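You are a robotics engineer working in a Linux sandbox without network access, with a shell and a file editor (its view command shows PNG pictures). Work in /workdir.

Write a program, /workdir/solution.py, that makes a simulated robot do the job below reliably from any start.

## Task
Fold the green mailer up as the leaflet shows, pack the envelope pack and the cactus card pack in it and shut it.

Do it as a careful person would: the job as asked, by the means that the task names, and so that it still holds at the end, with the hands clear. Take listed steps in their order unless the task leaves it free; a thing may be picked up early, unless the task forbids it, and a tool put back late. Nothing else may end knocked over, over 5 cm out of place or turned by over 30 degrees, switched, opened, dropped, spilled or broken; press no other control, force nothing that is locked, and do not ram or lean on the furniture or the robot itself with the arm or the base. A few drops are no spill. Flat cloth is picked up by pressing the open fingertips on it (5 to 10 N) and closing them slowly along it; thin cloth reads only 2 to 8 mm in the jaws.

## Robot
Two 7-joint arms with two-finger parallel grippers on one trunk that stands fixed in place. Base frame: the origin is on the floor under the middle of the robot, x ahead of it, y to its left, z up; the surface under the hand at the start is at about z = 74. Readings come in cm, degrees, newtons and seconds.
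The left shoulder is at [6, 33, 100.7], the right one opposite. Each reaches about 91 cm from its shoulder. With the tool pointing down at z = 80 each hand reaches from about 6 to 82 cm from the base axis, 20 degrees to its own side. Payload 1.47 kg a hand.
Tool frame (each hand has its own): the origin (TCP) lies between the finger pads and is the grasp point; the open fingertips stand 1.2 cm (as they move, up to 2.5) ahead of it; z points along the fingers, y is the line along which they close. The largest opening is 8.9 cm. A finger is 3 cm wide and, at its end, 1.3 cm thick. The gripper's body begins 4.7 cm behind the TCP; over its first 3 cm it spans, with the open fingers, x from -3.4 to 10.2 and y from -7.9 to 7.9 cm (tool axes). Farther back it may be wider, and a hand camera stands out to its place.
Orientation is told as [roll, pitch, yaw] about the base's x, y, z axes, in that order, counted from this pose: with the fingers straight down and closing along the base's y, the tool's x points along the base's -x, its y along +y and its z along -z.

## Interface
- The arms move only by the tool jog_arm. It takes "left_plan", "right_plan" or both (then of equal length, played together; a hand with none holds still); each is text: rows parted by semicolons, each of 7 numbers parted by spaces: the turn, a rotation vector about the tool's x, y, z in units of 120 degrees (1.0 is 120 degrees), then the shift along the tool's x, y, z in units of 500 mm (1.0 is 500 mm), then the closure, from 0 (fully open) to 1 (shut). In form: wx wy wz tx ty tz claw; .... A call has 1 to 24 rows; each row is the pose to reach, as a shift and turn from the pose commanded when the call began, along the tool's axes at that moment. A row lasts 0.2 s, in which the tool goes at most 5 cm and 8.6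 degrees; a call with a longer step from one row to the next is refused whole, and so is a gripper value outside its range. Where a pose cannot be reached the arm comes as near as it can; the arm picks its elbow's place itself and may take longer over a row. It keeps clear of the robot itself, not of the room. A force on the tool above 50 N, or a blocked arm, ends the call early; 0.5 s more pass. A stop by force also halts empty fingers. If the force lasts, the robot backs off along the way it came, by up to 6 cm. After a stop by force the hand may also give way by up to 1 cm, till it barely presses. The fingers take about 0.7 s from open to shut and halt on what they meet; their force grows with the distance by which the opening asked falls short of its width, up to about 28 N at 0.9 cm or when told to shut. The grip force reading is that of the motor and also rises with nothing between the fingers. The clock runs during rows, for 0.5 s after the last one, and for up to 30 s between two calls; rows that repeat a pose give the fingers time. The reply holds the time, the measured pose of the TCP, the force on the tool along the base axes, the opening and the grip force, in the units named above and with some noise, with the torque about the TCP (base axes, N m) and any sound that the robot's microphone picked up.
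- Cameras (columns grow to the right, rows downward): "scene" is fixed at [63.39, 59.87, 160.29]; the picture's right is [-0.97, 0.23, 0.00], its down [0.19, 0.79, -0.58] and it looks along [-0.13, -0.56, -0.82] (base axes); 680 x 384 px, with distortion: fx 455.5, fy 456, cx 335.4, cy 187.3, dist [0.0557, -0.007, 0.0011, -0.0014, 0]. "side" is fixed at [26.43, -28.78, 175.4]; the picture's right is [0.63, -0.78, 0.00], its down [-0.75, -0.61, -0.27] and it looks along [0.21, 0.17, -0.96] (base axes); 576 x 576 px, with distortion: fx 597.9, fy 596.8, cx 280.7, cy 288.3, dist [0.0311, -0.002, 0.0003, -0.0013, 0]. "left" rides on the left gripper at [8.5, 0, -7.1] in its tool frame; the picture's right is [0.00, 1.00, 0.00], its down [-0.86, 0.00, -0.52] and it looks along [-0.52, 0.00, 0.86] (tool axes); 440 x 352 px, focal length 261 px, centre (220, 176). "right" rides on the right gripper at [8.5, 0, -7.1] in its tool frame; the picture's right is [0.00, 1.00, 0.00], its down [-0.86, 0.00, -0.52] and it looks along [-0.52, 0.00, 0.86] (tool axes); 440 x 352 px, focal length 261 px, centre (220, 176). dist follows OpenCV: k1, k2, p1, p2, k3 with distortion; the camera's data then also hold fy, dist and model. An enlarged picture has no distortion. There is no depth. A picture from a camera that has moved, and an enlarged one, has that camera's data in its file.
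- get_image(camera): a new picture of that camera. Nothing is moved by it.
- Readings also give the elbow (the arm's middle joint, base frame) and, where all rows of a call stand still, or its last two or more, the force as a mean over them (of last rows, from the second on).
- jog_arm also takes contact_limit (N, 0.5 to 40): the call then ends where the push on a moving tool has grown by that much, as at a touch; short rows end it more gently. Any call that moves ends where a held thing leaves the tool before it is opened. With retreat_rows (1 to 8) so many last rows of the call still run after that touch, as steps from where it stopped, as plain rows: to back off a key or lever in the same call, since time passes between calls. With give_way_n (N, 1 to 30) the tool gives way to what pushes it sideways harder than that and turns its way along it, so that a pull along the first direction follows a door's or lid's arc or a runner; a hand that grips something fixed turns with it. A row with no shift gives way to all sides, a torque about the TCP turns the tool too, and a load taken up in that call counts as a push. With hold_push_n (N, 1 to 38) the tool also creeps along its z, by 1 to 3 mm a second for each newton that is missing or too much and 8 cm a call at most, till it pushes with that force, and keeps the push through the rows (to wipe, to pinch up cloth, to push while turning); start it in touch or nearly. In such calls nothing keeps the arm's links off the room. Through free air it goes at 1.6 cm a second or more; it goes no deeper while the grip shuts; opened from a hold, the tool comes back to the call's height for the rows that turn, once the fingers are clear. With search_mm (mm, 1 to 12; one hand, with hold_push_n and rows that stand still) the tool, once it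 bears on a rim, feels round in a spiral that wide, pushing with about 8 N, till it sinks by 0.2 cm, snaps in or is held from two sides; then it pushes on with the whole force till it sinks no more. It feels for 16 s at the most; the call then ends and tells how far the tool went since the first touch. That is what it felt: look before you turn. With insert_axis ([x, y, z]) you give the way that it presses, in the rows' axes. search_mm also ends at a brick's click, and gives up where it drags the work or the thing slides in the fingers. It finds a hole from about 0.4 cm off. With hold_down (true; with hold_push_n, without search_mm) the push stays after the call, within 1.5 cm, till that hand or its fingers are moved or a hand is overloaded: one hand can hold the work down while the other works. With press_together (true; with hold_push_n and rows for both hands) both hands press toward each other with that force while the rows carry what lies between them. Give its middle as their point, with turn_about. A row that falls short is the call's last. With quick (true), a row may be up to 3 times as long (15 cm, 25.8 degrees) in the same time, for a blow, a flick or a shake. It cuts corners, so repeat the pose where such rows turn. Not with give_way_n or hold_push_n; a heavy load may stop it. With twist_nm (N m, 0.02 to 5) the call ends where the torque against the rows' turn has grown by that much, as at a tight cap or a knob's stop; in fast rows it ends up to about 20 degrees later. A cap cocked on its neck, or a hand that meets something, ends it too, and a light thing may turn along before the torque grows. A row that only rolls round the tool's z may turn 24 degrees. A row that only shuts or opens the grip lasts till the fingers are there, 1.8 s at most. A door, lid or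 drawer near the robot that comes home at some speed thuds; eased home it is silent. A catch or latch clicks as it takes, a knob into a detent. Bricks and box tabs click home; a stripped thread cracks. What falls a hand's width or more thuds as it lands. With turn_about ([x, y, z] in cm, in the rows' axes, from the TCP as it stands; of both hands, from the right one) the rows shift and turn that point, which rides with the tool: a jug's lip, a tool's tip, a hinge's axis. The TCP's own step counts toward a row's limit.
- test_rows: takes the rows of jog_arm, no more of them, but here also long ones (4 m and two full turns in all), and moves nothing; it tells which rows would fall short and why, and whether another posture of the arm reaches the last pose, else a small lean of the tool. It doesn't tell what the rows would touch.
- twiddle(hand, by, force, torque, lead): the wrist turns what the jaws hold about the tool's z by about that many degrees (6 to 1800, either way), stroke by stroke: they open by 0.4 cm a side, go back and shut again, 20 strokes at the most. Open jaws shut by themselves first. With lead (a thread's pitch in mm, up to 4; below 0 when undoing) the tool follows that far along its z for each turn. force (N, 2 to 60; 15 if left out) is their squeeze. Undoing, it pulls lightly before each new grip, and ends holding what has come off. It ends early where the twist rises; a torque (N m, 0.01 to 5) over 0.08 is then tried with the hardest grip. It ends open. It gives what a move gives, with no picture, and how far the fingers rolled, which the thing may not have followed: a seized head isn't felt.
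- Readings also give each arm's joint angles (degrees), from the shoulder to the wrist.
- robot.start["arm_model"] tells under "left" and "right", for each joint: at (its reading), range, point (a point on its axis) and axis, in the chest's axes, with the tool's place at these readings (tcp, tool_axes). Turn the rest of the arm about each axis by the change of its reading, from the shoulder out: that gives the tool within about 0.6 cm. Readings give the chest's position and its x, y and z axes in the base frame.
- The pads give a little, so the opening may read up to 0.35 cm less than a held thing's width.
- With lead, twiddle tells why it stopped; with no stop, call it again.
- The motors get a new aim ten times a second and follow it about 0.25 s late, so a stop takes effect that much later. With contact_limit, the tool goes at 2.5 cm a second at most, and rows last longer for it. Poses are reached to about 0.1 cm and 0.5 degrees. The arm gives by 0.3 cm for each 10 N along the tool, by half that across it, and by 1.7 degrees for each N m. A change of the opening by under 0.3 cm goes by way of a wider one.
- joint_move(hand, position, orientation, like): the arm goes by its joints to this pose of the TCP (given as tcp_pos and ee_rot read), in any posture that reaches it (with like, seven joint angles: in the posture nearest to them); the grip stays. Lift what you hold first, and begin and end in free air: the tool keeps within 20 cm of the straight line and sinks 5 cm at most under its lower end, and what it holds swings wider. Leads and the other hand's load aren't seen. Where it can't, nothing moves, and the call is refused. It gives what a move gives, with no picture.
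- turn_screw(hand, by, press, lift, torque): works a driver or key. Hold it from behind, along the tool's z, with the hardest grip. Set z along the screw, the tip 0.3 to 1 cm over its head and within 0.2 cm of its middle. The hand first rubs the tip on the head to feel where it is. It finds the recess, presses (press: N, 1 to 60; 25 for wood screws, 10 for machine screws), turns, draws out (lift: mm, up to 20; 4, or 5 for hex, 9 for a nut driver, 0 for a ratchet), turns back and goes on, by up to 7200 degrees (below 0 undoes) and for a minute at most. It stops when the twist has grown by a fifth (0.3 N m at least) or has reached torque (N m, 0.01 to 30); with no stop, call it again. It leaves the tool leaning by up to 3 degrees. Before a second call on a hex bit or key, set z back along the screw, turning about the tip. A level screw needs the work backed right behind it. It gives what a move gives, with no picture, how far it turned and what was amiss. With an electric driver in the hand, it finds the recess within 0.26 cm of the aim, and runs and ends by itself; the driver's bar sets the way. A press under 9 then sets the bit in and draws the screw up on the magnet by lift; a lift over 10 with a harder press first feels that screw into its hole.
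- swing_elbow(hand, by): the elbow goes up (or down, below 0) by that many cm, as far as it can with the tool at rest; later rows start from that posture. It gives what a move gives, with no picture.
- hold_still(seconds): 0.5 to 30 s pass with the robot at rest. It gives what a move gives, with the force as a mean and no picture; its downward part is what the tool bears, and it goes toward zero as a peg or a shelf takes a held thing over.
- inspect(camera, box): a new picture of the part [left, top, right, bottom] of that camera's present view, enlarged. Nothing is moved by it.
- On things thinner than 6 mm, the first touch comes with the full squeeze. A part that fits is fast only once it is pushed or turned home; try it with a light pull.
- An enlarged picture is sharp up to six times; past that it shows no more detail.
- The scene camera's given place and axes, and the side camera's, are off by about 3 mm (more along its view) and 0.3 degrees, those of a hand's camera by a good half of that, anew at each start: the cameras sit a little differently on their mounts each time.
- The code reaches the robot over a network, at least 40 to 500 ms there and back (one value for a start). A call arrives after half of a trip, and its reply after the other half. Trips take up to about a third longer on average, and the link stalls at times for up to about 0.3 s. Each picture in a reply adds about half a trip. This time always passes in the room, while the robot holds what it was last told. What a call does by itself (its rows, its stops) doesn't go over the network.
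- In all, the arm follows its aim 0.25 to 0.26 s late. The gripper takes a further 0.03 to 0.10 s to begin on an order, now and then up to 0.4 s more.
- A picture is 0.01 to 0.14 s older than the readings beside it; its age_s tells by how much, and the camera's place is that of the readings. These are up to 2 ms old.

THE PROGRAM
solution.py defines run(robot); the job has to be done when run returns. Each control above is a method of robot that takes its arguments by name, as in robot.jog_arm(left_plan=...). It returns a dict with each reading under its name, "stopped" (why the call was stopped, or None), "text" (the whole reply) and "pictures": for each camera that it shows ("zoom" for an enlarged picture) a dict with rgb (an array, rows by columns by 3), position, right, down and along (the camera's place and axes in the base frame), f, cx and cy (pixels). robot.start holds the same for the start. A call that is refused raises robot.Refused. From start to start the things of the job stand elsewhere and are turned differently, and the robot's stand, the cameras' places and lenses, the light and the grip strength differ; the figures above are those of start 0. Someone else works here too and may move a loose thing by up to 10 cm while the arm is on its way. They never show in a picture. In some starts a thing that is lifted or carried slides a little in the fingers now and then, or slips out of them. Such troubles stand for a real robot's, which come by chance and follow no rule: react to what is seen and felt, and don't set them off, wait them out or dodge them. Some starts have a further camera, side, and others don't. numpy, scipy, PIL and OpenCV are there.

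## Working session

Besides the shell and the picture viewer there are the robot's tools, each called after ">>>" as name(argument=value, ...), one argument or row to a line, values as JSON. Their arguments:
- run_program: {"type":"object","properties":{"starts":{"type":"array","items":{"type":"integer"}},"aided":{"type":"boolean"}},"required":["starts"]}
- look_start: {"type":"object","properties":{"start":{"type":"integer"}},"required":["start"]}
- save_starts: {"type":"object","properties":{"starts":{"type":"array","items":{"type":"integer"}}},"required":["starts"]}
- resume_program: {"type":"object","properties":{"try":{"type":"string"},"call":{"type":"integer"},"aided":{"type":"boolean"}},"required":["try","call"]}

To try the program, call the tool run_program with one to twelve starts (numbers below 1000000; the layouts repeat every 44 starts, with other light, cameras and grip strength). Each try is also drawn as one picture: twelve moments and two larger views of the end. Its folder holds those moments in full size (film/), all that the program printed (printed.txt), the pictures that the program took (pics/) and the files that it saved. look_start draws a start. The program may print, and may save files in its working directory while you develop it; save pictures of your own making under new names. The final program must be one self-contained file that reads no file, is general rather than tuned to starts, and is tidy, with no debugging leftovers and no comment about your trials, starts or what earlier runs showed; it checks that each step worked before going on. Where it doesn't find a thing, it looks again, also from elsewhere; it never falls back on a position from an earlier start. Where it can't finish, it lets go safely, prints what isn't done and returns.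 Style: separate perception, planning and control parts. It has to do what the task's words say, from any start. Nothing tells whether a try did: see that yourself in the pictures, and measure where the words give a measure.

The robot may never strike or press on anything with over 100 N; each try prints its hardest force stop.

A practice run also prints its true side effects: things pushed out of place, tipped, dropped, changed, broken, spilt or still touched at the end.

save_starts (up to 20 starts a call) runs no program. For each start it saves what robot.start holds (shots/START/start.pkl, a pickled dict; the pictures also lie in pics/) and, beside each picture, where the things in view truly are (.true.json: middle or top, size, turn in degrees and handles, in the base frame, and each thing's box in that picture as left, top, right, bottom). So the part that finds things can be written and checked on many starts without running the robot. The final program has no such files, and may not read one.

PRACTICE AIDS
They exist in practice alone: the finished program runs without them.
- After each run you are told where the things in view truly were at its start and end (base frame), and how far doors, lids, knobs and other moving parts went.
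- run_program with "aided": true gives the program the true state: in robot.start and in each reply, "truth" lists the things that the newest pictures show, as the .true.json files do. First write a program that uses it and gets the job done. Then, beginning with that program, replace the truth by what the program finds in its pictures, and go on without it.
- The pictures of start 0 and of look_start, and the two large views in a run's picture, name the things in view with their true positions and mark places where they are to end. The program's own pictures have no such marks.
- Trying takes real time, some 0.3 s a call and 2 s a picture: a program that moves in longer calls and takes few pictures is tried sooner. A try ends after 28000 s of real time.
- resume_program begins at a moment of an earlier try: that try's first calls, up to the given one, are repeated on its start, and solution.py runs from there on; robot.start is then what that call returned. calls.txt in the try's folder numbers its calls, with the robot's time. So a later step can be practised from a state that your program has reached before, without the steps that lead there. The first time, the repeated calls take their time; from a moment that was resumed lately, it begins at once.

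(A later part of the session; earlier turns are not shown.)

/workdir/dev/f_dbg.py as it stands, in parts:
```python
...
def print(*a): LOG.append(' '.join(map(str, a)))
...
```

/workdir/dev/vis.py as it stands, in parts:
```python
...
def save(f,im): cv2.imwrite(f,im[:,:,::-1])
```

```bash
cd /workdir && cat dev/f_ctl.py dev/f_dbg.py
```

```text
# ---------------------------------------------------------------- control

ROW_TIME, ROWS_PER_CALL, TOP_SPEED = 0.2, 24, 24.5


class Failed(Exception):
    """A step didn't work."""


class OutOfReach(Failed):
    """An arm fell short of a pose."""


def blend(a, b, share):
    turn = Rotation.from_matrix(a.axes.T @ b.axes).as_rotvec()
    return Pose(a.pos + share * (b.pos - a.pos), a.axes @ Rotation.from_rotvec(share * turn).as_matrix(),
                a.opening + share * (b.opening - a.opening))


class Arms:
    """Plays lists of poses on the two arms and keeps track of what they were last told."""

    def __init__(self, robot):
        self.robot, self.reading = robot, robot.start
        self.aim = {hand: self.measured(hand) for hand in HANDS}
        self.fixes = dict.fromkeys(HANDS, 0)
        self.heard = ""

    def measured(self, hand):
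        axes = Rotation.from_euler("xyz", self.reading[hand + "_ee_rot"], degrees=True).as_matrix() @ TOOL_DOWN
        return Pose(self.reading[hand + "_tcp_pos"], axes, min(FULL_OPENING, self.reading[hand + "_grip_width"]))

    def force(self, hand):
        return np.array(self.reading.get(hand + "_mean force", self.reading[hand + "_ft_force"]), float)

    def wait(self, seconds):
        self.reading = self.robot.hold_still(seconds=seconds)

    def move(self, paths, speed=20.0, spin=40.0, carrying=False, **options):
        """Takes each hand through its poses (cm/s, degrees/s). Returns why it stopped early, or None."""
        rows = self._rows(paths, speed * ROW_TIME, spin * ROW_TIME)
        self.heard = ""
        while rows:
            count = 1
            while count < min(len(rows), ROWS_PER_CALL) and self._in_range(rows[count]):
                count += 1
            stop = self._call(rows[:count], options)
            if stop and "left the tool" in stop and not carrying:
                # Fingertips that only pressed on the card count as holding it.
                done = re.search(r"row (\d+)", stop)
                left = rows[min(count, int(done.group(1))) - 1 if done else count - 1:]
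                rows = self._rows({hand: [row[hand] for row in left] for hand in paths},
                                  speed * ROW_TIME, spin * ROW_TIME)
            elif stop:
                return stop
            else:
                rows = rows[count:]
        return None

    def both(self, paths, **options):
        """Moves the hands where nothing should stop them."""
        stop = self.move(paths, **options)
        if stop:
            raise (OutOfReach if stop == "out of reach" else Failed)(f"the {' or '.join(paths)} arm was stopped: {stop}")

    def go(self, hand, *poses, **options):
        self.both({hand: poses}, **options)

    def grip(self, hand, opening):
        """Opens or shuts the jaws where they are, and tells their width then."""
        self.go(hand, self.aim[hand].opened(opening))
        return self.measured(hand).opening

    def let_go(self, hand, opening=4.0, distance=7.0):
        self.grip(hand, opening)
        self.go(hand, self.aim[hand].back(distance))

    def touch(self, hand, goal, limit=3.0, speed=1.2):
        """Creeps toward the goal; tells whether something was met on the way."""
        return bool(self.move({hand: [goal]}, speed=speed, contact_limit=limit))

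    def press(self, hand, newtons, depth=1.8):
        """Lowers the fingertips on what is under them and leans on it. Returns the pose of first touch."""
        if not self.touch(hand, self.aim[hand].moved(-Z * depth)):
            raise Failed(f"the {hand} hand found nothing to press on")
        touched = self.measured(hand)
        self.lean(hand, newtons)
        return touched

    def lean(self, hand, newtons):
        for _ in range(6):
            missing = newtons - self.force(hand)[2]
            if abs(missing) < min(2.5, 0.25 * newtons):
                break
            self.go(hand, *[self.aim[hand].moved(-Z * 0.026 * missing)] * 3, speed=1.2)

    def travel(self, hand, goal, height, carrying=False):
        """A short way: up to that height, over to the goal and down to it."""
        self._rise(hand, height, carrying)
        self.go(hand, *self._swing(hand, goal.moved(Z * max(0.0, height - goal.pos[2]))), goal,
                speed=TOP_SPEED, spin=42.5, carrying=carrying)

    def fly(self, hand, goal, height=106.0):
        """A long way, high over all things. It ends with the elbow up, whatever the posture was before."""
        self._rise(hand, height)
        for level in (height, height - 5, height - 10):
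            above = goal.moved(Z * max(0.0, level - goal.pos[2])).opened(self.aim[hand].opening)
            sign = SIGN[hand]
            posture = [sign * bearing_of(wrist_place(hand, above)), 10, 0, 120, 0, 55, -sign * wrist_twist(hand, above)]
            angles = Rotation.from_matrix(above.axes @ TOOL_DOWN).as_euler("xyz", degrees=True)
            try:
                self.reading = self.robot.joint_move(hand=hand, position=above.pos.tolist(),
                                                     orientation=angles.tolist(), like=posture)
            except self.robot.Refused:
                continue
            if self.reading["stopped"]:
                self._lose_aims()
                raise Failed(f"the {hand} arm was stopped: {self.reading['stopped']}")
            self.aim[hand] = above
            return self.go(hand, goal, speed=TOP_SPEED)
        return self.travel(hand, goal, height - 10)

    def park(self, hand):
        goal = rest(hand, self.aim[hand].opening)
        if np.linalg.norm(goal.pos - self.aim[hand].pos) > 3:
            self.fly(hand, goal)

    def _rise(self, hand, height, carrying=False):
        start = self.aim[hand]
        if start.pos[2] < height - 0.5:
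            stop = self.move({hand: [start.moved(Z * (height - start.pos[2]))]},
                             speed=10 if carrying else TOP_SPEED, carrying=carrying)
            if stop and stop != "out of reach":
                raise Failed(f"the {hand} arm was stopped: {stop}")

    def _swing(self, hand, goal):
        """Poses on the straight way to the goal, turned the way round that the wrist allows."""
        start = self.aim[hand]
        (lean0, bearing), (lean1, _) = lean_and_bearing(start.axes), lean_and_bearing(goal.axes)
        joint, twist = -SIGN[hand] * self.reading[hand + "_joint angles"][6], wrist_twist(hand, start)
        if np.linalg.norm(lean0) < 0.7:
            twist = joint + wrap(twist - joint)
        turn = (wrist_twist(hand, goal) - twist
                + wrap(bearing_of(wrist_place(hand, goal)) - bearing_of(wrist_place(hand, start))))
        count = max(1, math.ceil(max(np.linalg.norm(goal.pos - start.pos) / 4.8,
                                     math.hypot(turn, math.degrees(np.linalg.norm(lean1 - lean0))) / 7.8)))
        return [Pose(start.pos + s * (goal.pos - start.pos),
                     Rotation.from_rotvec(lean0 + s * (lean1 - lean0)).as_matrix()
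                     @ rot(Z, bearing + s * turn + 180) @ TOOL_DOWN,
                     start.opening + s * (goal.opening - start.opening)) for s in np.arange(1, count + 1) / count]

    def _rows(self, paths, step, turn):
        rows, last = [], {hand: self.aim[hand] for hand in paths}
        for goals in zip(*paths.values()):
            goal = dict(zip(paths, goals))
            count = max(1, *(math.ceil(max(np.linalg.norm(goal[h].pos - last[h].pos) / step,
                                           turn_between(goal[h].axes, last[h].axes) / turn) - 1e-3) for h in paths))
            rows += [{h: blend(last[h], goal[h], (i + 1) / count) for h in paths} for i in range(count)]
            last = goal
        return rows

    def _in_range(self, row):
        return all(np.linalg.norm(pose.pos - self.aim[hand].pos) < 49
                   and turn_between(pose.axes, self.aim[hand].axes) < 118 for hand, pose in row.items())

    def _row_text(self, hand, pose):
        start = self.aim[hand]
        turn = Rotation.from_matrix(start.axes.T @ pose.axes).as_rotvec(degrees=True) / 120
        shift = start.axes.T @ (pose.pos - start.pos) / 50
        closure = min(1.0, max(0.0, 1 - pose.opening / FULL_OPENING))
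        return " ".join(f"{value:.5f}" for value in (*turn, *shift, closure))

    def _lose_aims(self, hands=HANDS):
        for hand in hands:
            self.aim[hand], self.fixes[hand] = self.measured(hand).opened(self.aim[hand].opening), 0

    def _call(self, rows, options):
        plans = {hand + "_plan": "; ".join(self._row_text(hand, row[hand]) for row in rows) for hand in rows[0]}
        self.reading = self.robot.jog_arm(**plans, **options)
        self.heard += self.reading["text"]
        self.aim.update(rows[-1])
        stop = self.reading["stopped"]
        if stop or "hold_push_n" in options or "give_way_n" in options:
            self._lose_aims(HANDS if stop else rows[-1])
            return stop
        for hand, goal in rows[-1].items():
            now = self.measured(hand).opened(goal.opening)
            if (f"{hand} hand out of reach" in self.reading["text"]
                    and (np.linalg.norm(now.pos - goal.pos) > 1.5 or turn_between(now.axes, goal.axes) > 4)):
                self._lose_aims([hand])
                stop = "out of reach"
            elif np.linalg.norm(self.force(hand)) < 2 and self.fixes[hand] < 6:
                # After a stop the commanded pose is known only roughly; free moves pin it down again.
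                self.fixes[hand] += 1
                self.aim[hand] = blend(goal, now, 1 / self.fixes[hand])
        return stop


# ======== development layer (never in the final program)
import builtins, pickle, base64, sys, traceback, time
np.set_printoptions(precision=1, suppress=True, linewidth=250)
LOG, TRUTH, SEEN, G = [], {}, {}, {'calls': 0, 't': 0}
OPT = dict(first=0, last=99, state=None, moves=True, hook=None, tmax=2500)
NAMES = {'back wall': 'back', 'front wall': 'front', 'tuck flap': 'tuck', 'lid': 'lid'}
for _s in HANDS: NAMES.update({f'{_s} back ear': f'{_s} back ear', f'{_s} front ear': f'{_s} front ear', f'{_s} outer wall': f'{_s} outer', f'{_s} wall top': f'{_s} top', f'{_s} inner wall': f'{_s} inner', f'{_s} lid wing': f'{_s} wing'})
def print(*a): LOG.append(' '.join(map(str, a)))
def short(n): return ''.join(w[0] for w in n.split()) if ' ' in n else n[:4]
def changes():
    out = ''
    for n, t in TRUTH.items():
        if 'now' in t:
            if abs(t['now'] - SEEN.get(n, 0)) > 2.5: SEEN[n] = t['now']; out += ' %s=%.0f' % (short(n), t['now'])
        elif 'yaw' in t and 'centre' in t:
            p = np.r_[t['centre'], t['yaw'] / 5, t.get('tilt', 0) / 5]
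            if n not in SEEN or np.abs(p - SEEN[n]).max() > .45: SEEN[n] = p; out += ' %s(%.1f,%.1f,%.1f|%.0f%s)' % (short(n).upper(), *t['centre'], t['yaw'], '/%d' % t['tilt'] if t.get('tilt') else '')
    return out
def true_box():
    m = TRUTH.get('green mailer')
    return m and Frame(*m['centre'][:2], m['yaw'])
def note(text):
    return ' | '.join(l[:110] for l in text.split('\n') if not l.startswith(('t:', 'left_', 'right_', 'chest')) and 'joints allow' not in l and 'stops so far' not in l and l.strip())
class Spy:
    def __init__(s, r): s.__dict__['r'] = r
    def __getattr__(s, k):
        f = getattr(s.r, k)
        if k in ('start', 'Refused'): return f
        def g(**kw):
            G['calls'] += 1
            if G['t'] > OPT['tmax']: raise TimeoutError('dev time limit')
            try: r = f(**kw)
            except s.r.Refused as e: print('  REFUSED', k, str(e)[:200]); raise
            TRUTH.update({t['name'].replace('green mailer ', ''): t for t in r.get('truth', [])}); G['t'] = r.get('t', G['t'])
            if k in ('jog_arm', 'joint_move', 'hold_still'):
                fr = sys._getframe(1); chain = []
                while fr: chain.append((fr.f_code.co_name, fr.f_lineno, type(fr.f_locals.get('self')).__name__)); fr = fr.f_back
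                names = [c[0] for c in chain]; top = next((c for c in chain if c[2] in ('Job', 'Scene')), chain[0])
                ch, nt = changes(), note(r['text']); B = true_box() or G['job'].scene.box or WORLD
                nt = '' if 'changed by as much' in nt and 'hear' not in nt else nt
                quiet = any(n in names for n in ('fly', 'travel', 'lean', 'park'))
                if ch or nt or not quiet:
                    o = '%d %.0fs %s:%d' % (G['calls'], r['t'], top[0][:9], top[1])
                    for h in HANDS:
                        F = np.array(r.get(h + '_mean force', r[h + '_ft_force']))
                        if h + '_plan' in kw or kw.get('hand') == h or np.linalg.norm(F) > 2.5:
                            ax = Rotation.from_euler('xyz', r[h + '_ee_rot'], degrees=True).as_matrix() @ TOOL_DOWN; w = min(8.9, r[h + '_grip_width'])
                            o += ' %s(%.1f,%.1f,%.1f)w%.1f' % (h[0].upper(), *B.local(Pose(r[h + '_tcp_pos'], ax, w).tip()), w)
                            if top[0] == 'latch': o += 'g%.0f' % r[h + '_grasp_force']
                            if np.linalg.norm(F) > 2: o += 'F(%.0f,%.0f,%.0f)' % tuple(B.axes.T @ F)
                            if nt and 'hear' not in nt: o += 'q' + ','.join('%.0f' % q for q in r[h + '_joint angles'])
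                    print(o + ch, nt)
            return r
        return g
def err(F, n, m=360):
    t = TRUTH.get(n)
    return 'none' if F is None else '(%.1f,%.1f|%.0f)' % (*F.origin[:2], F.yaw) if not t else 'err(%.2f,%.2f|%.1f)' % (*(F.origin[:2] - t['centre'][:2]), (F.yaw - t['yaw'] + m / 2) % m - m / 2)
_fit = fit_mailer
def fit_mailer(views, guess, angles, unsure, spread):
    B, a, q = _fit(views, guess, angles, unsure, spread); T = {NAMES[n]: t['now'] for n, t in TRUTH.items() if n in NAMES}
    print('  * fit call %d v%d s%.0f %s q%.3f' % (G['calls'], len(views), spread, err(B, 'green mailer'), q), *['%s %.0f/%.0f' % (short(n), a[n], T.get(n, -99)) for n in unsure], changes())
    return B, a, q
_fp = find_pack
def find_pack(view, pack, *a, **k):
    F = _fp(view, pack, *a, **k); print('  * pack', short(pack.name), err(F, pack.name, 180), changes()); return F
_fs = find_stand
def find_stand(*a):
    F = _fs(*a); print('  * stand', err(F, 'mailer leaflet'), F and '%.1f,%.1f|%.0f' % (*F.origin[:2], F.yaw)); return F
_hm = has_moved
def has_moved(view, box, angles):
    m = _hm(view, box, angles)
    print('  * confirm call %d' % G['calls'], 'MOVED' if m else '', err(box, 'green mailer'))
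    if m: pickle.dump((view.position, view.axes, view.focal, view.centre, view.green().astype(np.float16), plain(box), angles), open('confirm%d.pkl' % G['calls'], 'wb'))
    return m
_pi = find_pinch
def find_pinch(*a):
    p = _pi(*a)
    if p: print('  * pinch t=%.0f way %.0f depth %.1f middle %.1f hold' % (G['t'], bearing_of(p.way), p.depth, p.middle[0] + 21), a[0].local(p.hold)[:2], 'dist %.0f' % np.linalg.norm(p.hold - a[1].world(p.middle)))
    return p
def plain(v):
    return ('F', *map(float, v.origin[:2]), float(v.yaw)) if isinstance(v, Frame) else ('P', v.pos.tolist(), v.axes.tolist(), float(v.opening)) if isinstance(v, Pose) else ('T', *map(float, v)) if isinstance(v, Table) \
        else ('D', [(k.name if isinstance(k, Pack) else k, plain(x)) for k, x in v.items()]) if isinstance(v, dict) else ('L', [getattr(p, 'name', p) for p in v]) if isinstance(v, list) else ('A', v.tolist()) if isinstance(v, np.ndarray) else ('V', float(v) if isinstance(v, np.floating) else v)
def unplain(v):
    k = v[0]; P = {p.name: p for p in PACKS}
    return Frame(*v[1:]) if k == 'F' else Pose(v[1], np.array(v[2]), v[3]) if k == 'P' else Table(*v[1:]) if k == 'T' else {P.get(n, n): unplain(x) for n, x in v[1]} if k == 'D' else [P.get(n, n) for n in v[1]] if k == 'L' else np.array(v[1], np.float32) if k == 'A' else v[1]
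_steps = Job.steps
def steps(job):
    G['job'] = job; out = []
    if OPT['state']:
        st = OPT['state']; G['calls'] += st['call']
        for k, v in st['scene'].items(): setattr(job.scene, k, unplain(v))
        job.arms.aim = unplain(st['aim']); job.arms.fixes = dict.fromkeys(HANDS, 6)
    def wrap_step(i, name, f):
        def g():
            print('#### %d %s call %d t=%.0f' % (i, name, G['calls'], G['t']))
            if not G.get(i):
                G[i] = 1; open('state%d.txt' % i, 'w').write(repr(dict(call=G['calls'], aim=plain(job.arms.aim), scene={k: plain(v) for k, v in vars(job.scene).items() if k not in ('robot', 'arms')})))
            try: return f()
            except Exception as e:
                print('!!!! ' + ' < '.join('%s:%d' % (f.name, f.lineno) for f in traceback.extract_tb(e.__traceback__)[:0:-1]), repr(e)[:300]); raise
            finally: open('log.txt', 'w').write('\n'.join(LOG) + '\n')
        return g
    S = list(_steps(job)) + [('end', lambda: OPT['hook'] and OPT['hook'](job), None)]
    return [(n, wrap_step(i, n, f), h) for i, (n, f, h) in enumerate(S) if OPT['first'] <= i <= OPT['last']] + ([('end', wrap_step(OPT['last'] + 1, 'end', S[-1][1]), None)] if OPT['last'] < len(S) - 1 else [])
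Job.steps = steps
_run = run
def run(robot):
    if OPT['state'] and 'left_tcp_pos' not in robot.start: robot.start = robot.hold_still(seconds=.5); G['calls'] += 1
    try: _run(Spy(robot))
    except Exception as e: print('CRASH ' + ' < '.join('%s:%d' % (f.name, f.lineno) for f in traceback.extract_tb(e.__traceback__)[::-1]), repr(e)[:300])
    finally: open('log.txt', 'w').write('\n'.join(LOG) + '\n'); builtins.print(LOG[-1][-200:])
```

```bash
cd /workdir && sed -n 1,330p dev/f_job.py
```

```text
# ---------------------------------------------------------------- keeping track of the things

class Scene:
    """What is known about the things on the table, and the looking that keeps it up to date."""

    def __init__(self, robot, arms):
        self.robot, self.arms = robot, arms
        self.wood = dict.fromkeys(HANDS)
        self.table = self.stand = self.stand_home = self.box = None
        self.angles, self.locked, self.packs, self.packed = {}, [], {}, []

    def view(self, hand):
        picture = self.robot.get_image(camera=hand)["pictures"][hand]
        view = View(picture, self.wood[hand], self.stand if self.angles else None)
        self.wood[hand] = view.wood
        return view

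    def look(self, spots, height):
        """Pictures from above those spots, one for each hand named."""
        for hand, (x, y) in spots.items():
            self.arms.fly(hand, lookout(np.clip(x, 38, 58), -SIGN[hand] * max(-SIGN[hand] * y, -8), height), 100)
        return [self.view(hand) for hand in spots]

    def survey(self):
        for x, y in ((58, 5), (52, 10), (46, 1)):
            views = self.look({"left": (x, y + 20), "right": (x, y - 20)}, 55)
            self.table = find_table(views)
            if self.table:
                guess = Frame(self.table.front + 45, self.table.left - 50, -90)
                self.stand = self.stand_home = find_stand(views, self.table, guess, 6)
                self.box, _, misfit = fit_mailer(views, find_blank(views), {}, {}, 1)
                if self.stand and misfit < MISFIT:
                    return self.note_packs(views[::-1])
        raise Failed("the table, the leaflet and the mailer weren't all found")

    def note_packs(self, views):
        low, high = (self.table.front, self.table.left - TABLE_WIDTH), (self.table.front + TABLE_DEPTH, self.table.left)
        for pack in PACKS:
            self.packs[pack] = next(filter(None, (find_pack(view, pack, low, high) for view in views)), None)

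    def is_raised(self, side):
        return self.angles.get(side + " outer", 0) > 30

    def level(self, frame):
        """How high over the table a pack lies at that place."""
        inside = self.locked and (abs(self.box.local(frame.origin)[:2]) < (SIDE_U, WALL_V)).all()
        return CARD + sum(pack.size[2] for pack in self.packed) if inside else 0.0

    def sight_pack(self, pack, near):
        """Looks for the pack from where the right hand is. The frame found is the way round that `near` is."""
        seen = find_pack(self.view("right"), pack, near.origin - 10, near.origin + 10, self.level(near))
        self.packs[pack] = seen and Frame(*seen.origin[:2], near.yaw + wrap(2 * (seen.yaw - near.yaw)) / 2)
        return self.packs[pack]

    def locate_pack(self, pack):
        for x, y in ((12, -62), (12, -46), (25, -54), (20, -72), (20, -30)):
            if self.packs[pack]:
                break
            self.arms.park("left")
            self.note_packs(self.look({"right": (self.table.front + x, self.table.left + y)}, 48))
        if not self.packs[pack]:
            raise Failed(f"the {pack.name} wasn't found")
        return self.packs[pack]

    def locate(self, unsure=None, hands=HANDS):
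        """Looks at the mailer with those hands and updates its frame and the hinges named in `unsure`."""
        for ahead, aside, height in ((-5, 17, 50), (3, 22, 56)):
            x, y, _ = self.box.world(BALANCE * (self.angles.get("back", 0) < 45))
            views = self.look({hand: (x + ahead, y - SIGN[hand] * aside) for hand in hands}, height)
            for spread in (1.5, 6.0):
                box, angles, misfit = fit_mailer(views, self.box, self.angles, unsure or {}, spread)
                if misfit < MISFIT:
                    self.box, self.angles = box, angles
                    return views
        raise Failed("the mailer doesn't look as it should")

    def locate_blank(self):
        """Updates the flat blank and the stand, which it may have taken along."""
        x, y, _ = (self.box.world(BALANCE) + self.stand.world((-STAND_U, -STAND_V, 0))) / 2
        for height in (55, 60):
            views = self.look({"left": (x - 5, y + 3 * height - 160)}, height)
            box, _, misfit = fit_mailer(views, find_blank(views), {}, {}, 1)
            stand = find_stand(views, self.table, self.stand, 4)
            if stand and misfit < MISFIT:
                self.box, self.stand = box, stand
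                return
        raise Failed("the blank and the leaflet weren't both found")


# ---------------------------------------------------------------- the job

class Job:
    """The steps of the leaflet. Each one checks its result and can be begun again."""

    def __init__(self, robot):
        self.arms = Arms(robot)
        self.scene = Scene(robot, self.arms)
        self.apart, self.freed = 12.0, False

    def steps(self):
        """Name, action, and the hinges that are in doubt when the action has failed."""
        ears = [f"{side} {end} ear" for side in HANDS for end in ("back", "front")]
        return (("finding the things", self.scene.survey, None),
                ("making room", self.make_room, None),
                ("laying out the blank", self.lay_out_blank, None),
                ("raising the back wall", self.raise_back_wall, ["back", "lid", "front"]),
                ("raising the front wall", self.raise_front_wall, ["front", "left front ear", "right front ear"]),
                ("turning the mailer to the robot", self.bring_box, []),
                ("folding the ears in", self.fold_ears, ears),
                ("rolling the right wall", self.roll_right_wall, ["right outer", "right top", "right inner"]),
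                ("rolling the left wall", self.roll_left_wall, ["left outer", "left top", "left inner"]),
                ("packing", self.pack, []),
                ("shutting the lid", self.shut_lid, ["lid", "tuck", "left wing", "right wing"]))

    def attempt(self, action, hinges):
        """Tries a step up to six times. Returns None, or why it failed last."""
        for again in range(6):
            try:
                if again and hinges is not None:
                    self.scene.locate({"back": 8, "lid": 6, **dict.fromkeys(hinges, 25)})
                return action()
            except (Failed, self.arms.robot.Refused) as failure:
                reason = failure
                self.hands_off()
        return reason

    def hands_off(self):
        """Sets down what is held, lets go and takes the hands away."""
        arms = self.arms
        with contextlib.suppress(Failed, arms.robot.Refused):
            if arms.aim["right"].opening == 0 and arms.measured("right").opening > 4:
                arms.touch("right", arms.aim["right"].moved(-Z * 15), speed=2.5)
            for hand in HANDS:
                if arms.aim[hand].pos[2] < TABLE_Z + 24:
                    loose = arms.aim[hand].opened(min(FULL_OPENING, arms.measured(hand).opening + 2))
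                    arms.move({hand: [loose]})
                    arms.move({hand: [loose.back(8)]}, speed=8)
        for hand in sorted(HANDS, key=lambda h: -arms.aim[h].pos[2]):
            with contextlib.suppress(Failed, arms.robot.Refused):
                arms.park(hand)

    def approach(self, hand, pose):
        """Brings a hand close to the mailer and makes sure that this still lies where it was seen."""
        self.arms.fly(hand, pose)
        if has_moved(self.scene.view(hand), self.scene.box, self.scene.angles):
            raise Failed("the mailer has moved")

    # Packs

    def make_room(self):
        scene = self.scene
        station = box_station(scene.table, scene.stand_home)
        self.arms.park("left")
        for pack in sorted(PACKS, key=lambda p: scene.locate_pack(p).origin[1]):
            neighbour = scene.locate_pack(PACKS[1 - PACKS.index(pack)])
            spot = parking_spot(scene.table, station, scene.locate_pack(pack), neighbour)
            if spot:
                frame, lean = self.pick(pack, (OFF_THE_LID, -15))
                spot = easiest_grip(spot, pack, [lean], scene.box)[0]
                self.carry(pack, spot, lean, 2.8)
                self.set_down(pack, spot, lean)
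        self.arms.park("right")

    def pick(self, pack, leans):
        """Takes a pack with the right hand. Returns where it lay and how the hand leans on it."""
        arms, scene = self.arms, self.scene
        for _ in range(4):
            frame, lean = easiest_grip(scene.locate_pack(pack), pack, leans, scene.box)
            lift = scene.level(frame)
            opening = pack.size[1] + 2 if lift else FULL_OPENING
            arms.fly("right", pack_grip(frame, pack, lean, lift).opened(opening).back(9))
            seen = scene.sight_pack(pack, frame)
            if seen and seen.distance(frame) < 1.5:
                grip = pack_grip(seen, pack, lean, lift).opened(opening)
                arms.go("right", grip.back(4), speed=15)
                if not arms.touch("right", grip, speed=2.5) and abs(arms.grip("right", 0) - pack.size[1]) < 0.7:
                    return seen, lean
                arms.let_go("right", opening)
                scene.packs[pack] = None
        raise Failed(f"the {pack.name} couldn't be picked up")

    def carry(self, pack, place, lean, lift):
        """Takes the held pack to that height over the place: first up, or last down."""
        self.scene.packs[pack] = None
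        goal = pack_grip(place, pack, lean, lift).opened(0)
        self.arms.travel("right", goal, goal.pos[2], carrying=True)
        if abs(self.arms.measured("right").opening - pack.size[1]) > 0.7:
            raise Failed(f"the {pack.name} slipped out")

    def set_down(self, pack, place, lean):
        """Lowers the held pack till it bears, lets go and sees where it lies. Returns that, or None."""
        arms = self.arms
        goal = pack_grip(place, pack, lean, self.scene.level(place)).opened(0)
        if not arms.touch("right", goal.moved(Z * 1.0), limit=2, speed=2.5):
            arms.touch("right", goal.moved(-Z * 0.4), limit=2)
        if arms.aim["right"].pos[2] > goal.pos[2] + 2:
            return None
        arms.let_go("right", pack.size[1] + 1.6, 9)
        return self.scene.sight_pack(pack, place)

    # The flat blank

    def lay_out_blank(self):
        scene, home = self.scene, self.scene.stand_home
        station = wall_station(scene.table, home)
        self.arms.park("right")
        drawn = False
        for _ in range(90):
            scene.locate_blank()
            box, stand = scene.box, scene.stand
            pinch = find_pinch(box, stand, scene.table, self.apart)
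            if drift(stand, home) > 2:
                self.push_aside()
            elif pinch and (pinch.depth > 1 or not self.freed):
                shift, room = run_up(box, stand, home, scene.table, pinch, self.apart), push_room(stand, home, pinch)
                drawn = not drawn and room < min(pinch.depth + 1.5, 3.5) and np.linalg.norm(shift) > 1.2
                if drawn:
                    self.draw(pinch, shift)
                else:
                    self.push_off(pinch, np.clip(room, 2.5, 4))
            elif stand.local(home.origin)[1] > 1.5 and stand.distance(home) > 2.2:
                self.push_home()
            elif not at_station(box, station):
                self.slide(next_slide(box, station, scene.table, stand), 10)
            else:
                return
        raise Failed("the blank didn't come to lie at the table's edge")

    def slide(self, frames, newtons):
        arms = self.arms
        path = stroke(frames, self.scene.table, self.scene.stand)
        arms.fly("left", path[0].moved(Z * 0.8))
        arms.press("left", newtons)
        sunk = Z * (arms.aim["left"].pos[2] - path[0].pos[2])
        arms.move({"left": [pose.moved(sunk) for pose in path[1:]]}, speed=5, spin=25, hold_push_n=newtons)
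        arms.go("left", arms.aim["left"].moved(Z * 3), speed=10)
        self.scene.box = frames[-1]

    def pin(self, pinch):
        self.arms.fly("left", WORLD.pose(WORLD.local(pinch.hold) + Z, 75), 96)
        self.arms.press("left", 26)

    def unpin(self):
        self.arms.move({"left": [self.arms.measured("left").opened(0).moved(Z * 3)]}, speed=6)

    def draw(self, pinch, shift):
        """Draws the blank toward the robot, and the stand with it."""
        arms, flex = self.arms, 1.8 * shift / np.linalg.norm(shift)
        self.pin(pinch)
        for _ in range(3):
            if arms.move({"left": [arms.aim["left"].moved((shift + flex) / 3)]}, speed=1.5, hold_push_n=28):
                break
        self.unpin()
        self.scene.stand = self.scene.stand.shifted(0.8 * shift)

    def push_off(self, pinch, length):
        """Holds the blank down and pushes the stand off it. The card creeps out only bit by bit."""
        arms, stand = self.arms, self.scene.stand
        start = pinch_push(stand, self.scene.stand_home, pinch)
        arms.park("left")
        arms.fly("right", start.moved(7 * pinch.way), 96)
        arms.go("right", start.moved(2 * pinch.way))
        arms.go("right", start.moved(1.1 * pinch.way), speed=3)
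        try:
            self.pin(pinch)
        except OutOfReach:
            # The robot keeps its arms further apart than that in this posture.
            self.apart += 1.5
            return self.hands_off()
        taut = arms.aim["left"].moved(0.06 * (arms.force("left") @ pinch.way + 11) * pinch.way)
        arms.move({"left": [taut] * 6}, speed=1.5, hold_push_n=35, hold_down=True)
        gone, push, hardest, slack = -0.8, 0.0, 0.0, 0.0
        for _ in range(120):
            gone += np.clip((30 - push) * 0.05, -0.2, 0.8)
            if arms.move({"right": [start.moved(-gone * pinch.way)] * (22 if push > 20 else 4)}, speed=1.5):
                break
            push = arms.force("right") @ pinch.way
            if push > 8 and hardest < 20:
                # The blank follows the stand till the left arm is taut.
                slack = np.clip(gone - 1.8, 0, 2)
            hardest = max(hardest, push)
            self.freed = hardest > 15 and push < 7
            if self.freed or gone > length + slack + 0.05 * push:
                break
        arms.move({"right": [arms.aim["right"].moved(4 * pinch.way)]}, speed=3)
        self.unpin()
        self.scene.stand = stand.shifted(-pinch.way * min(gone, length))
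        arms.park("left")
        arms.park("right")

    def push_aside(self):
        """Pushes the stand to the right by its board's edge."""
        arms, stand = self.arms, self.scene.stand
        start, right = edge_push(stand), stand.axes[:, 0]
        shift = drift(stand, self.scene.stand_home) * right
        arms.fly("left", start.moved(-2.5 * right), 96)
        arms.move({"left": [start.moved(shift)]}, speed=2, contact_limit=12)
        arms.go("left", arms.aim["left"].moved(-2 * right).back(4), speed=6)
        self.scene.stand = stand.shifted(shift)

    def push_home(self):
        arms, stand = self.arms, self.scene.stand
        along, shift = way_home(stand, self.scene.stand_home)
        start, normal = board_push(stand, along), stand.axes[:, 1]
        arms.park("left")
        arms.fly("right", start.moved(-2 * normal), 96)
        arms.move({"right": [start, start.moved(shift)]}, speed=2, contact_limit=12)
        arms.go("right", arms.aim["right"].moved(-4 * normal), speed=6)
        self.scene.stand = self.scene.stand_home
        arms.park("right")

    # The front and back walls

    def raise_back_wall(self):
        """Tips all behind the front wall up, which creases that wall too, and then folds the back wall over."""
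        if self.scene.angles.get("back", 0) > 55:
            return
        if not at_station(self.scene.box, wall_station(self.scene.table, self.scene.stand_home)):
            self.lay_out_blank()
        arms, box = self.arms, self.scene.box
        path, hold, inner = under_the_tuck(box), blank_hold(box, -8.3), blank_hold(box, -4.2)
        arms.fly("left", path[0])
        self.approach("right", hold.moved(Z * 0.8))
        arms.press("right", 14)
        arms.go("left", *path[1:], speed=10)
        arms.go("left", *lid_arc(box, -WALL_V, (28, 35, 42, 49, 56, 63, 70, 76, 82, 88, 88)), speed=14)
        arms.go("left", *lid_arc(box, -WALL_V, (80, 70, 60, 50, 40, 30)), *lid_arc(box, WALL_V, (32,)), speed=16)
        arms.go("right", hold.moved(Z * 2.5), inner.moved(Z * 2.5), inner.moved(Z * 0.9), speed=7)
```

```bash
cd /workdir && sed -n 330,620p dev/f_job.py
```

```text
        arms.go("right", hold.moved(Z * 2.5), inner.moved(Z * 2.5), inner.moved(Z * 0.9), speed=7)
        arms.press("right", 15)
        arms.go("left", *lid_arc(box, WALL_V, range(40, 101, 10)), speed=10)
        arms.go("left", wall_push(box, BACK, -2, WALL_V + 10 * cos(97), 10 * sin(97), 44),
                *wall_arc(box, BACK, -2, (95,)), speed=8)
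        arms.go("left", *wall_arc(box, BACK, -2, (100, 110, 120, 130, 136, 141, 141, 141)), speed=6)
        arms.wait(20)
        arms.go("left", *wall_arc(box, BACK, -2, (130, 110, 90, 75)), wall_push(box, BACK, -2, 13, 5, 42), speed=10)
        arms.go("right", arms.aim["right"].moved(Z * 3), arms.aim["right"].moved(box.axes @ (0, -10, 12)))
        arms.go("left", wall_push(box, BACK, -2, 22, 10, 42))
        self.scene.angles = {"back": 76, "lid": -5, "front": 35}
        self.scene.locate({"back": 10, "lid": 4, "front": 12})
        if self.scene.angles["back"] < 55:
            raise Failed("the back wall doesn't stand")

    def raise_front_wall(self):
        arms, box = self.arms, self.scene.box
        arms.fly("right", wall_push(box, FRONT, -6, 14, 1.6, 25))
        self.approach("left", box.pose((9.5, 2.0, CARD + 0.8), FRONT, 9, FRONT, FULL_OPENING))
        arms.press("left", 18)
        arms.go("right", wall_push(box, FRONT, -6, 10.4, 1.6, 25), speed=6)
        arms.go("right", *wall_arc(box, FRONT, -6, (30, 45, *range(60, 141, 10))), speed=6)
        arms.go("right", *wall_arc(box, FRONT, -6, (150, 156, 161, 161, 161)), speed=2)
        arms.wait(25)
        arms.go("right", *wall_arc(box, FRONT, -6, (150, 130, 110, 90, 75)), wall_push(box, FRONT, -6, 13, 5, 42),
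                speed=10)
        arms.go("left", arms.aim["left"].moved(Z * 12))
        self.scene.angles.update({"front": 88, "left front ear": -20, "right front ear": -20})
        self.scene.locate({"back": 5, "lid": 3, "front": 10, "left front ear": 12, "right front ear": 12})
        if self.scene.angles["front"] < 70:
            raise Failed("the front wall doesn't stand")

    def bring_box(self):
        arms, scene = self.arms, self.scene
        station = box_station(scene.table, scene.stand)
        scene.packs = dict.fromkeys(PACKS)
        self.make_room()
        for _ in range(4):
            if scene.box.distance(station) < 2.5 and abs(wrap(scene.box.yaw - station.yaw)) < 7:
                return
            grips = [carry_grip(frame) for frame in route(scene.box, station, scene.angles, scene.table, scene.stand)]
            arms.park("right")
            self.take_wall("left", grips[0])
            arms.go("left", *[grip.opened(0) for grip in grips[2::2]], speed=12, spin=30)
            arms.let_go("left", distance=8)
            scene.box = station
            scene.locate({"back": 5, "lid": 3, "front": 5})
        raise Failed("the mailer didn't come along")

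    def take_wall(self, hand, grip):
        self.approach(hand, grip.back(6))
        self.arms.go(hand, grip, speed=8)
        if not 0.07 < self.arms.grip(hand, 0) < 1.0:
            raise Failed(f"the {hand} hand didn't get hold of the card")

    # The ears and the side walls

    def fold_ears(self):
        arms, scene = self.arms, self.scene
        for side in ("right", "left"):
            ears = [f"{side} {end} ear" for end in ("back", "front")]
            if min(scene.angles.get(ear, 0) for ear in ears) > 55:
                continue
            arms.park(side)
            self.take_wall(other(side), wall_grip(scene.box, other(side)))
            walls = {"back": scene.angles["back"] + 3, "front": 90}
            for end, first, seconds, settled in (("back", (0,), 0.5, 75), ("front", (-30, -15, 0), 20, 85)):
                def push(angle, gap=0.0):
                    return ear_push(scene.box, walls, side, end, angle, gap)

                near = push(first[0], 1.2)
                arms.fly(side, near.back(8)) if end == "back" else arms.travel(side, near.back(8), 90)
                arms.go(side, near, speed=12)
                arms.go(side, *map(push, (*first, 20, 40, 60, 80, 100, 120, 135, 150, 150, 150)), speed=8)
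                arms.wait(seconds)
                arms.go(side, push(120), push(100), push(80), push(80).back(8), speed=12)
                scene.angles[f"{side} {end} ear"] = settled
            arms.let_go(other(side))
            scene.locate({"back": 4, "lid": 3, **dict.fromkeys(ears, 12)})
            if min(scene.angles[ear] for ear in ears) < 45:
                raise Failed(f"the {side} ears don't point inward")

    def roll_right_wall(self):
        """The left hand sets the back wall upright by its ear, or the other ear would block the roll."""
        arms, scene = self.arms, self.scene
        if "right" in scene.locked:
            return
        wall, ear = scene.angles["back"], 74
        arms.park("left")
        self.take_wall("right", wall_grip(scene.box, "right", 2.7 if scene.is_raised("right") else 4.3))
        self.take_wall("left", ear_grip(scene.box, wall, ear))
        arms.go("left", *[ear_grip(scene.box, angle, ear).opened(0) for angle in ((wall + 88.5) / 2, 88.5)], speed=4)
        arms.press("left", 9)
        arms.let_go("right")
        scene.angles["back"] = 88
        self.roll("right", 9.9)
        arms.let_go("left", 3)

    def roll_left_wall(self):
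        arms, scene = self.arms, self.scene
        if "left" not in scene.locked:
            if arms.aim["right"].opening > 0:
                arms.park("left")
                self.take_wall("right", roll_pinch(scene.box, "right", 2.2, 2.6))
            scene.locate({"back": 4, "lid": 4}, ["left"])
            self.roll("left", SIDE_U)
            arms.let_go("left", 3, 8)
        scene.locate({"back": 4, "lid": 4})

    def roll(self, side, foot):
        """Rolls a flap over the ears till it locks, while the other hand holds the box."""
        arms, scene = self.arms, self.scene
        if scene.is_raised(side):
            below = at_flap(scene.box, side, 5, -0.5, 0, 35, "outer")
            arms.fly(side, below.back(9))
            arms.go(side, below, speed=8)
        else:
            self.lift_flap(side, foot)
        scene.angles.update({side + " outer": 50, side + " top": 40, side + " inner": 50})
        try:
            self.curl(side)
            if scene.locked:
                arms.let_go(other(side), 3)
            self.latch(side)
        except Failed:
            arms.move({side: [*roll_way(scene.box, side)[::-1], at_flap(scene.box, side, 11, -1, 0, 45, "outer")]}, speed=6)
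            raise
        scene.locked.append(side)
        scene.angles.update({side + " outer": 90, side + " top": 87, side + " inner": 93,
                             side + " back ear": 90, side + " front ear": 90})

    def lift_flap(self, side, foot):
        """Rocks the box so that the open jaws get under the flat flap, and raises that as the box comes down."""
        arms, box, holder = self.arms, self.scene.box, other(side)
        hold = arms.aim[holder]
        arms.fly(side, at_flap(box, side, 15.5, -1.5, 25, 0, "inner"))
        arms.go(holder, *[rocked(box, hold, holder, angle, foot) for angle in (8, 16, 25)], speed=5, spin=20)
        arms.go(side, *[at_flap(box, side, along, above, 25, 0, "inner") for along, above in (
            (10.3, -1.5), (10, 0.8), (8.4, 3), (6.4, 3.85), (4.6, 3.85))], speed=8)
        stages = ((25, 10), (16, 24), (8, 38), (0, 52))
        arms.both({holder: [rocked(box, hold, holder, rock, foot) for rock, _ in stages],
                   side: [at_flap(box, side, 5, 0, rock, wall, "outer") for rock, wall in stages]}, speed=6, spin=20)

    def curl(self, side):
        """Turns the raised flap over the ears and down into the box."""
        arms, box = self.arms, self.scene.box
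        way = roll_way(box, side)
        arms.go(side, *way[:4], speed=6)
        for pose in way[4:]:
            arms.go(side, pose, speed=6, spin=30)
            if np.linalg.norm(arms.force(side)) > 14:
                raise Failed(f"the {side} wall's roll is blocked")
        arms.go(side, roll_pinch(box, side, 2.6, 1.4), speed=2)

    def latch(self, side):
        """Strokes down the rolled wall with the jaws shut harder each time, till its tabs click into the base."""
        arms, box = self.arms, self.scene.box
        for squeeze in (0.25, 0.25, 0.15, 0.0):
            arms.go(side, roll_pinch(box, side, 4.0, 1.2), speed=3)
            arms.grip(side, squeeze)
            arms.move({side: [roll_pinch(box, side, 1.9, squeeze)] * 8}, speed=1, contact_limit=36)
            clicked = "click" in arms.heard
            arms.grip(side, 1.2)
            if clicked:
                arms.go(side, roll_pinch(box, side, 2.2, 1.2), speed=2)
                return arms.grip(side, 0)
        raise Failed(f"the {side} wall's tabs didn't click")

    # The packs and the lid

    def pack(self):
        for pack in PACKS[len(self.scene.packed):]:
            self.arms.park("left")
            self.stow(pack)
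            self.scene.packed.append(pack)
        self.scene.locate({"back": 4, "lid": 4})

    def stow(self, pack):
        """Brings a pack into the mailer, low over the table as far as that goes."""
        scene, box = self.scene, self.scene.box
        place, doorstep = pack_place(box), pack_doorstep(box)
        for _ in range(4):
            frame = scene.locate_pack(pack)
            if scene.level(frame) and lies_well(box, frame, pack):
                return
            frame, lean = self.pick(pack, [OFF_THE_LID])
            if scene.level(frame):
                self.carry(pack, place, lean, scene.level(frame) + 1.2)
            else:
                for stop in way_to_doorstep(box, frame):
                    self.carry(pack, stop, lean, 2.8)
                self.carry(pack, place, lean, WALL_H + 1.8)
                if has_moved(scene.view("right"), box, scene.angles):
                    raise Failed("the mailer has moved")
            if not self.set_down(pack, place, lean) and self.arms.aim["right"].opening == 0:
                # The pack has shifted in the jaws and caught on a wall.
                self.carry(pack, doorstep, lean, WALL_H + 2.5)
                self.set_down(pack, doorstep, lean)
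        raise Failed(f"the {pack.name} doesn't lie well in the mailer")

    def shut_lid(self):
        scene = self.scene
        if lid_slope(scene.angles) < 115 and scene.angles.get("left wing", 0) < 45:
            self.crease_tuck()
            self.fold_wings()
            self.lower_lid()
        elif lid_slope(scene.angles) > 155 and scene.angles["tuck"] > 70:
            self.arms.fly("right", lid_push(scene.box, scene.angles, lid_slope(scene.angles), 2))
        else:
            raise Failed("the lid is half shut and can't be taken up again")
        self.press_lid()
        scene.locate({"lid": 8, "tuck": 15})
        if lid_slope(scene.angles) < 172 or scene.angles["tuck"] < 70:
            raise Failed("the lid isn't shut")

    def crease_tuck(self):
        """The left hand takes the lid by its flat wing and keeps it; the right one bends the tuck flap."""
        arms, scene, box, angles = self.arms, self.scene, self.scene.box, self.scene.angles
        arms.park("right")
        self.approach("left", lid_pose(box, angles, "left", 16, 11.7, 0, 4))
        arms.go("left", lid_pose(box, angles, "left", 7.1, 7.6, 0, 4), speed=8)
        arms.go("left", lid_pose(box, angles, "left", 7.1, 7.6, 0, 0.3).opened(0))
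        arms.fly("right", tuck_crease(box, angles, 0, 1.5))
        arms.go("right", *[tuck_crease(box, angles, angle) for angle in (0, 20, 40, 60, 80, 100, 118, 118)], speed=5)
        arms.go("right", *[tuck_crease(box, angles, angle) for angle in (100, 80)], tuck_crease(box, angles, 70).back(6),
                speed=10)
        angles["tuck"] = 45
        scene.locate({"tuck": 25}, ["right"])
        if scene.angles["tuck"] < 30:
            raise Failed("the tuck flap isn't creased")

    def fold_wings(self):
        """Each hand in turn holds the lid while the other folds a wing. Both end with their wing clamped."""
        arms, box, angles = self.arms, self.scene.box, self.scene.angles
        right, left = wing_way(box, angles, "right"), wing_way(box, angles, "left")
        arms.fly("right", right[0])
        arms.go("right", right[1], speed=12)
        arms.go("right", *right[2:], speed=5)
        arms.grip("left", 3)
        arms.go("left", lid_pose(box, angles, "left", 17, 11.7, 0, 4), *left[:2], speed=12)
        arms.go("left", *left[2:], speed=5)
        angles.update({"left wing": 100, "right wing": 100})

    def lower_lid(self):
        """The left hand lowers the lid while the right one steers the tuck flap in and then takes the lid over."""
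        arms, box, angles = self.arms, self.scene.box, self.scene.angles

        def release(hand, slope, inward):
            for pose in wing_release(box, angles, hand, slope, inward):
                arms.go(hand, pose, speed=7)

        arms.both({hand: [wing_clamp(box, angles, hand, slope) for slope in (90, 105, 120, 135)] for hand in HANDS},
                  speed=6, spin=20)
        release("right", 135, -0.5)
        arms.fly("right", tuck_push(box, angles, 135, 55, 4.4, 2.5), 100)
        stages = ((135, 60, 4.4), (137, 80, 4.4), (141, 100, 4.4), (147, 112, 4.2), (153, 112, 3.5), (159, 106, 2.4))
        arms.both({"right": [tuck_push(box, angles, *stage) for stage in stages],
                   "left": [wing_clamp(box, angles, "left", stage[0]) for stage in stages]}, speed=4, spin=15)
        arms.go("right", *[tuck_push(box, angles, 159, 106, down, 2) for down in (2.4, -3)],
                *[lid_push(box, angles, 159, gap) for gap in (1.5, 0.1)], speed=8)
        release("left", 159, -0.6)
        self.scene.angles = at_slope(angles, 159, tuck=100)

    def press_lid(self):
        arms, box, angles = self.arms, self.scene.box, self.scene.angles
        arms.go("right", *[lid_push(box, angles, slope) for slope in np.linspace(lid_slope(angles), 176, 4)[1:]], speed=3)
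        arms.press("right", 6)
        arms.wait(15)
        arms.go("right", arms.aim["right"].moved(Z * 10), speed=6)
        self.scene.angles = at_slope(angles, 180, tuck=90)


def run(robot):
    job = Job(robot)
    for name, action, hinges in job.steps():
        reason = job.attempt(action, hinges)
        if reason:
            print(f"Not done from {name} on: {reason}")
            return
    job.hands_off()
    print("The mailer is folded, packed and shut.")
```

```bash
cd /workdir && ls runs | tail -14 && ls runs/069_start39 runs/069_start39/film && ls runs/069_start39/pics | tail -40 && sed -n 325,365p runs/069_start39/calls.txt | cut -c1-220
```

```text
064_start56
064_start58
064_start60
065_start56
066_start56
067_start56
068_start32
068_start33
068_start34
068_start35
069_start36
069_start37
069_start38
069_start39
runs/069_start39:
calls.txt
film
film.png
pics
printed.txt
solution.py

runs/069_start39/film:
00_0s.png
01_37s.png
02_65s.png
03_108s.png
04_139s.png
05_206s.png
06_276s.png
07_402s.png
08_511s.png
09_705s.png
10_824s.png
11_929s.png
425_right.json
425_right.png
430_right.json
430_right.png
433_right.json
433_right.png
437_right.json
437_right.png
440_right.json
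440_right.png
443_right.json
443_right.png
450_left.json
450_left.png
451_right.json
451_right.png
456_right.json
456_right.png
459_right.json
459_right.png
462_right.json
462_right.png
465_right.json
465_right.png
469_right.json
469_right.png
476_left.json
476_left.png
477_right.json
477_right.png
482_right.json
482_right.png
485_right.json
485_right.png
488_right.json
488_right.png
501_left.json
501_left.png
502_right.json
502_right.png
325 729.0 s jog_arm
326 731.1 s jog_arm
327 732.4 s jog_arm
328 733.9 s jog_arm
329 734.2 s get_image
330 736.2 s jog_arm
331 738.6 s joint_move
332 740.5 s jog_arm
333 740.8 s get_image
334 742.2 s jog_arm
335 744.6 s jog_arm
336 746.5 s jog_arm
337 747.9 s jog_arm
338 749.9 s jog_arm
339 752.7 s jog_arm
340 754.1 s jog_arm
341 756.3 s jog_arm
342 757.5 s jog_arm
343 759.5 s jog_arm
344 761.1 s jog_arm
345 765.7 s joint_move
346 766.7 s jog_arm
347 768.4 s joint_move
348 769.4 s jog_arm
349 771.4 s joint_move
350 773.0 s jog_arm
351 773.5 s get_image
352 774.0 s get_image
353 778.7 s joint_move
354 779.7 s jog_arm
355 780.9 s joint_move
356 781.9 s jog_arm
357 782.2 s get_image
358 784.3 s joint_move
359 785.4 s jog_arm
360 785.7 s get_image
361 787.8 s joint_move
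362 788.8 s jog_arm
363 789.1 s get_image
364 791.3 s joint_move
365 792.3 s jog_arm
```

```bash
cd /workdir && python3 - <<'E'
from PIL import Image
import glob
ims=[]
for d in ['068_start33','068_start34','068_start35','069_start36','069_start37','069_start38']:
    im=Image.open(f'runs/{d}/film.png'); print(d,im.size)
    ims.append(im)
W,H=ims[0].size
E
ls runs/069_start39/pics | grep png | tr '\n' ' '
```

```text
068_start33 (1280, 1000)
068_start34 (1280, 1000)
068_start35 (1280, 1000)
069_start36 (1280, 1000)
069_start37 (1280, 1000)
069_start38 (1280, 1000)
000_left.png 000_right.png 000_scene.png 000_side.png 008_left.png 009_right.png 016_right.png 032_right.png 036_right.png 048_right.png 053_right.png 066_right.png 073_left.png 090_left.png 104_left.png 110_right.png 146_left.png 147_right.png 153_left.png 173_left.png 174_right.png 179_right.png 186_left.png 198_left.png 199_right.png 205_left.png 231_left.png 232_right.png 238_right.png 264_left.png 265_right.png 271_right.png 277_left.png 311_left.png 341_left.png 342_right.png 347_right.png 356_right.png 359_right.png 370_right.png 375_right.png 379_right.png 398_left.png 399_right.png 405_right.png 408_right.png 411_right.png 414_right.png 417_right.png 424_left.png 425_right.png 430_right.png 433_right.png 437_right.png 440_right.png 443_right.png 450_left.png 451_right.png 456_right.png 459_right.png 462_right.png 465_right.png 469_right.png 476_left.png 477_right.png 482_right.png 485_right.png 488_right.png 501_left.png 502_right.png 
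```

View /workdir/runs/069_start39/film.png

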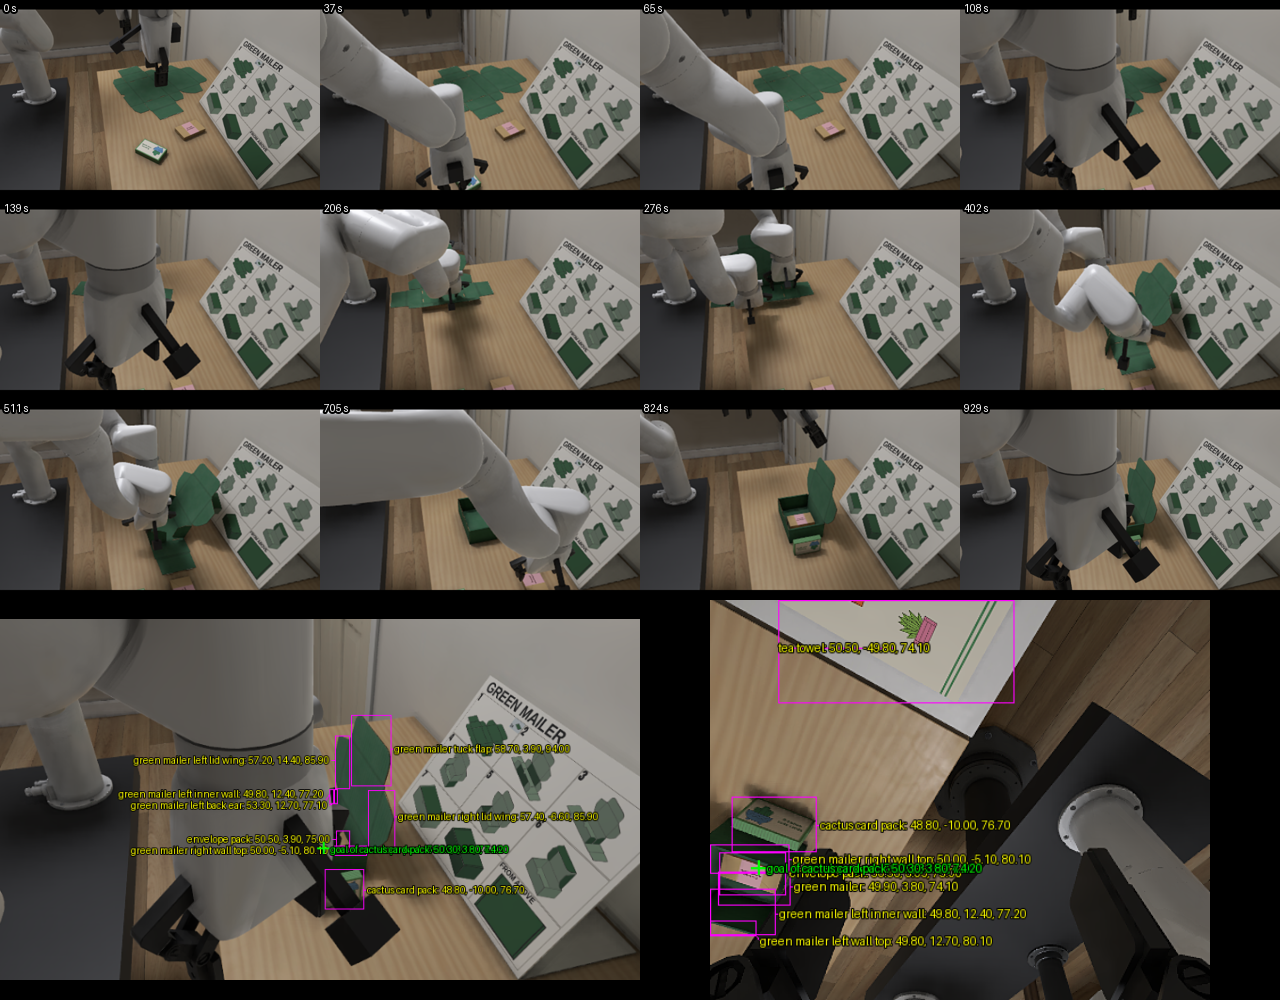

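```bash
cd /workdir && cat > dev/pc.py <<'E'
import json,sys,numpy as np,cv2
from PIL import Image
exec(open('/workdir/dev/f_geo.py').read()); exec(open('/workdir/dev/f_see.py').read())
def load(p):
    j=json.load(open(p+'.json')); j['rgb']=np.array(Image.open(p+'.png').convert('RGB'))
    return j
E
python3 - <<'E'
exec(open('/workdir/dev/pc.py').read())
print(json.load(open('runs/069_start39/pics/405_right.json')))
d='runs/069_start39/pics/'
ims=[Image.open(d+n+'.png') for n in ('399_right','405_right','411_right','417_right','359_right','379_right')]
W=Image.new('RGB',(1320,704))
for i,im in enumerate(ims): W.paste(im,(440*(i%3),352*(i//3)))
W.save('/tmp/m.png')
E
```

```text
{'position': [41.9, -12.57, 122.03], 'right': [-0.0014, -1.0, 0.0025], 'down': [-1.0, 0.0014, -0.0], 'along': [0.0, -0.0025, -1.0], 'f': 261.2, 'cx': 220.0, 'cy': 176.0, 'age_s': 0.045}
```

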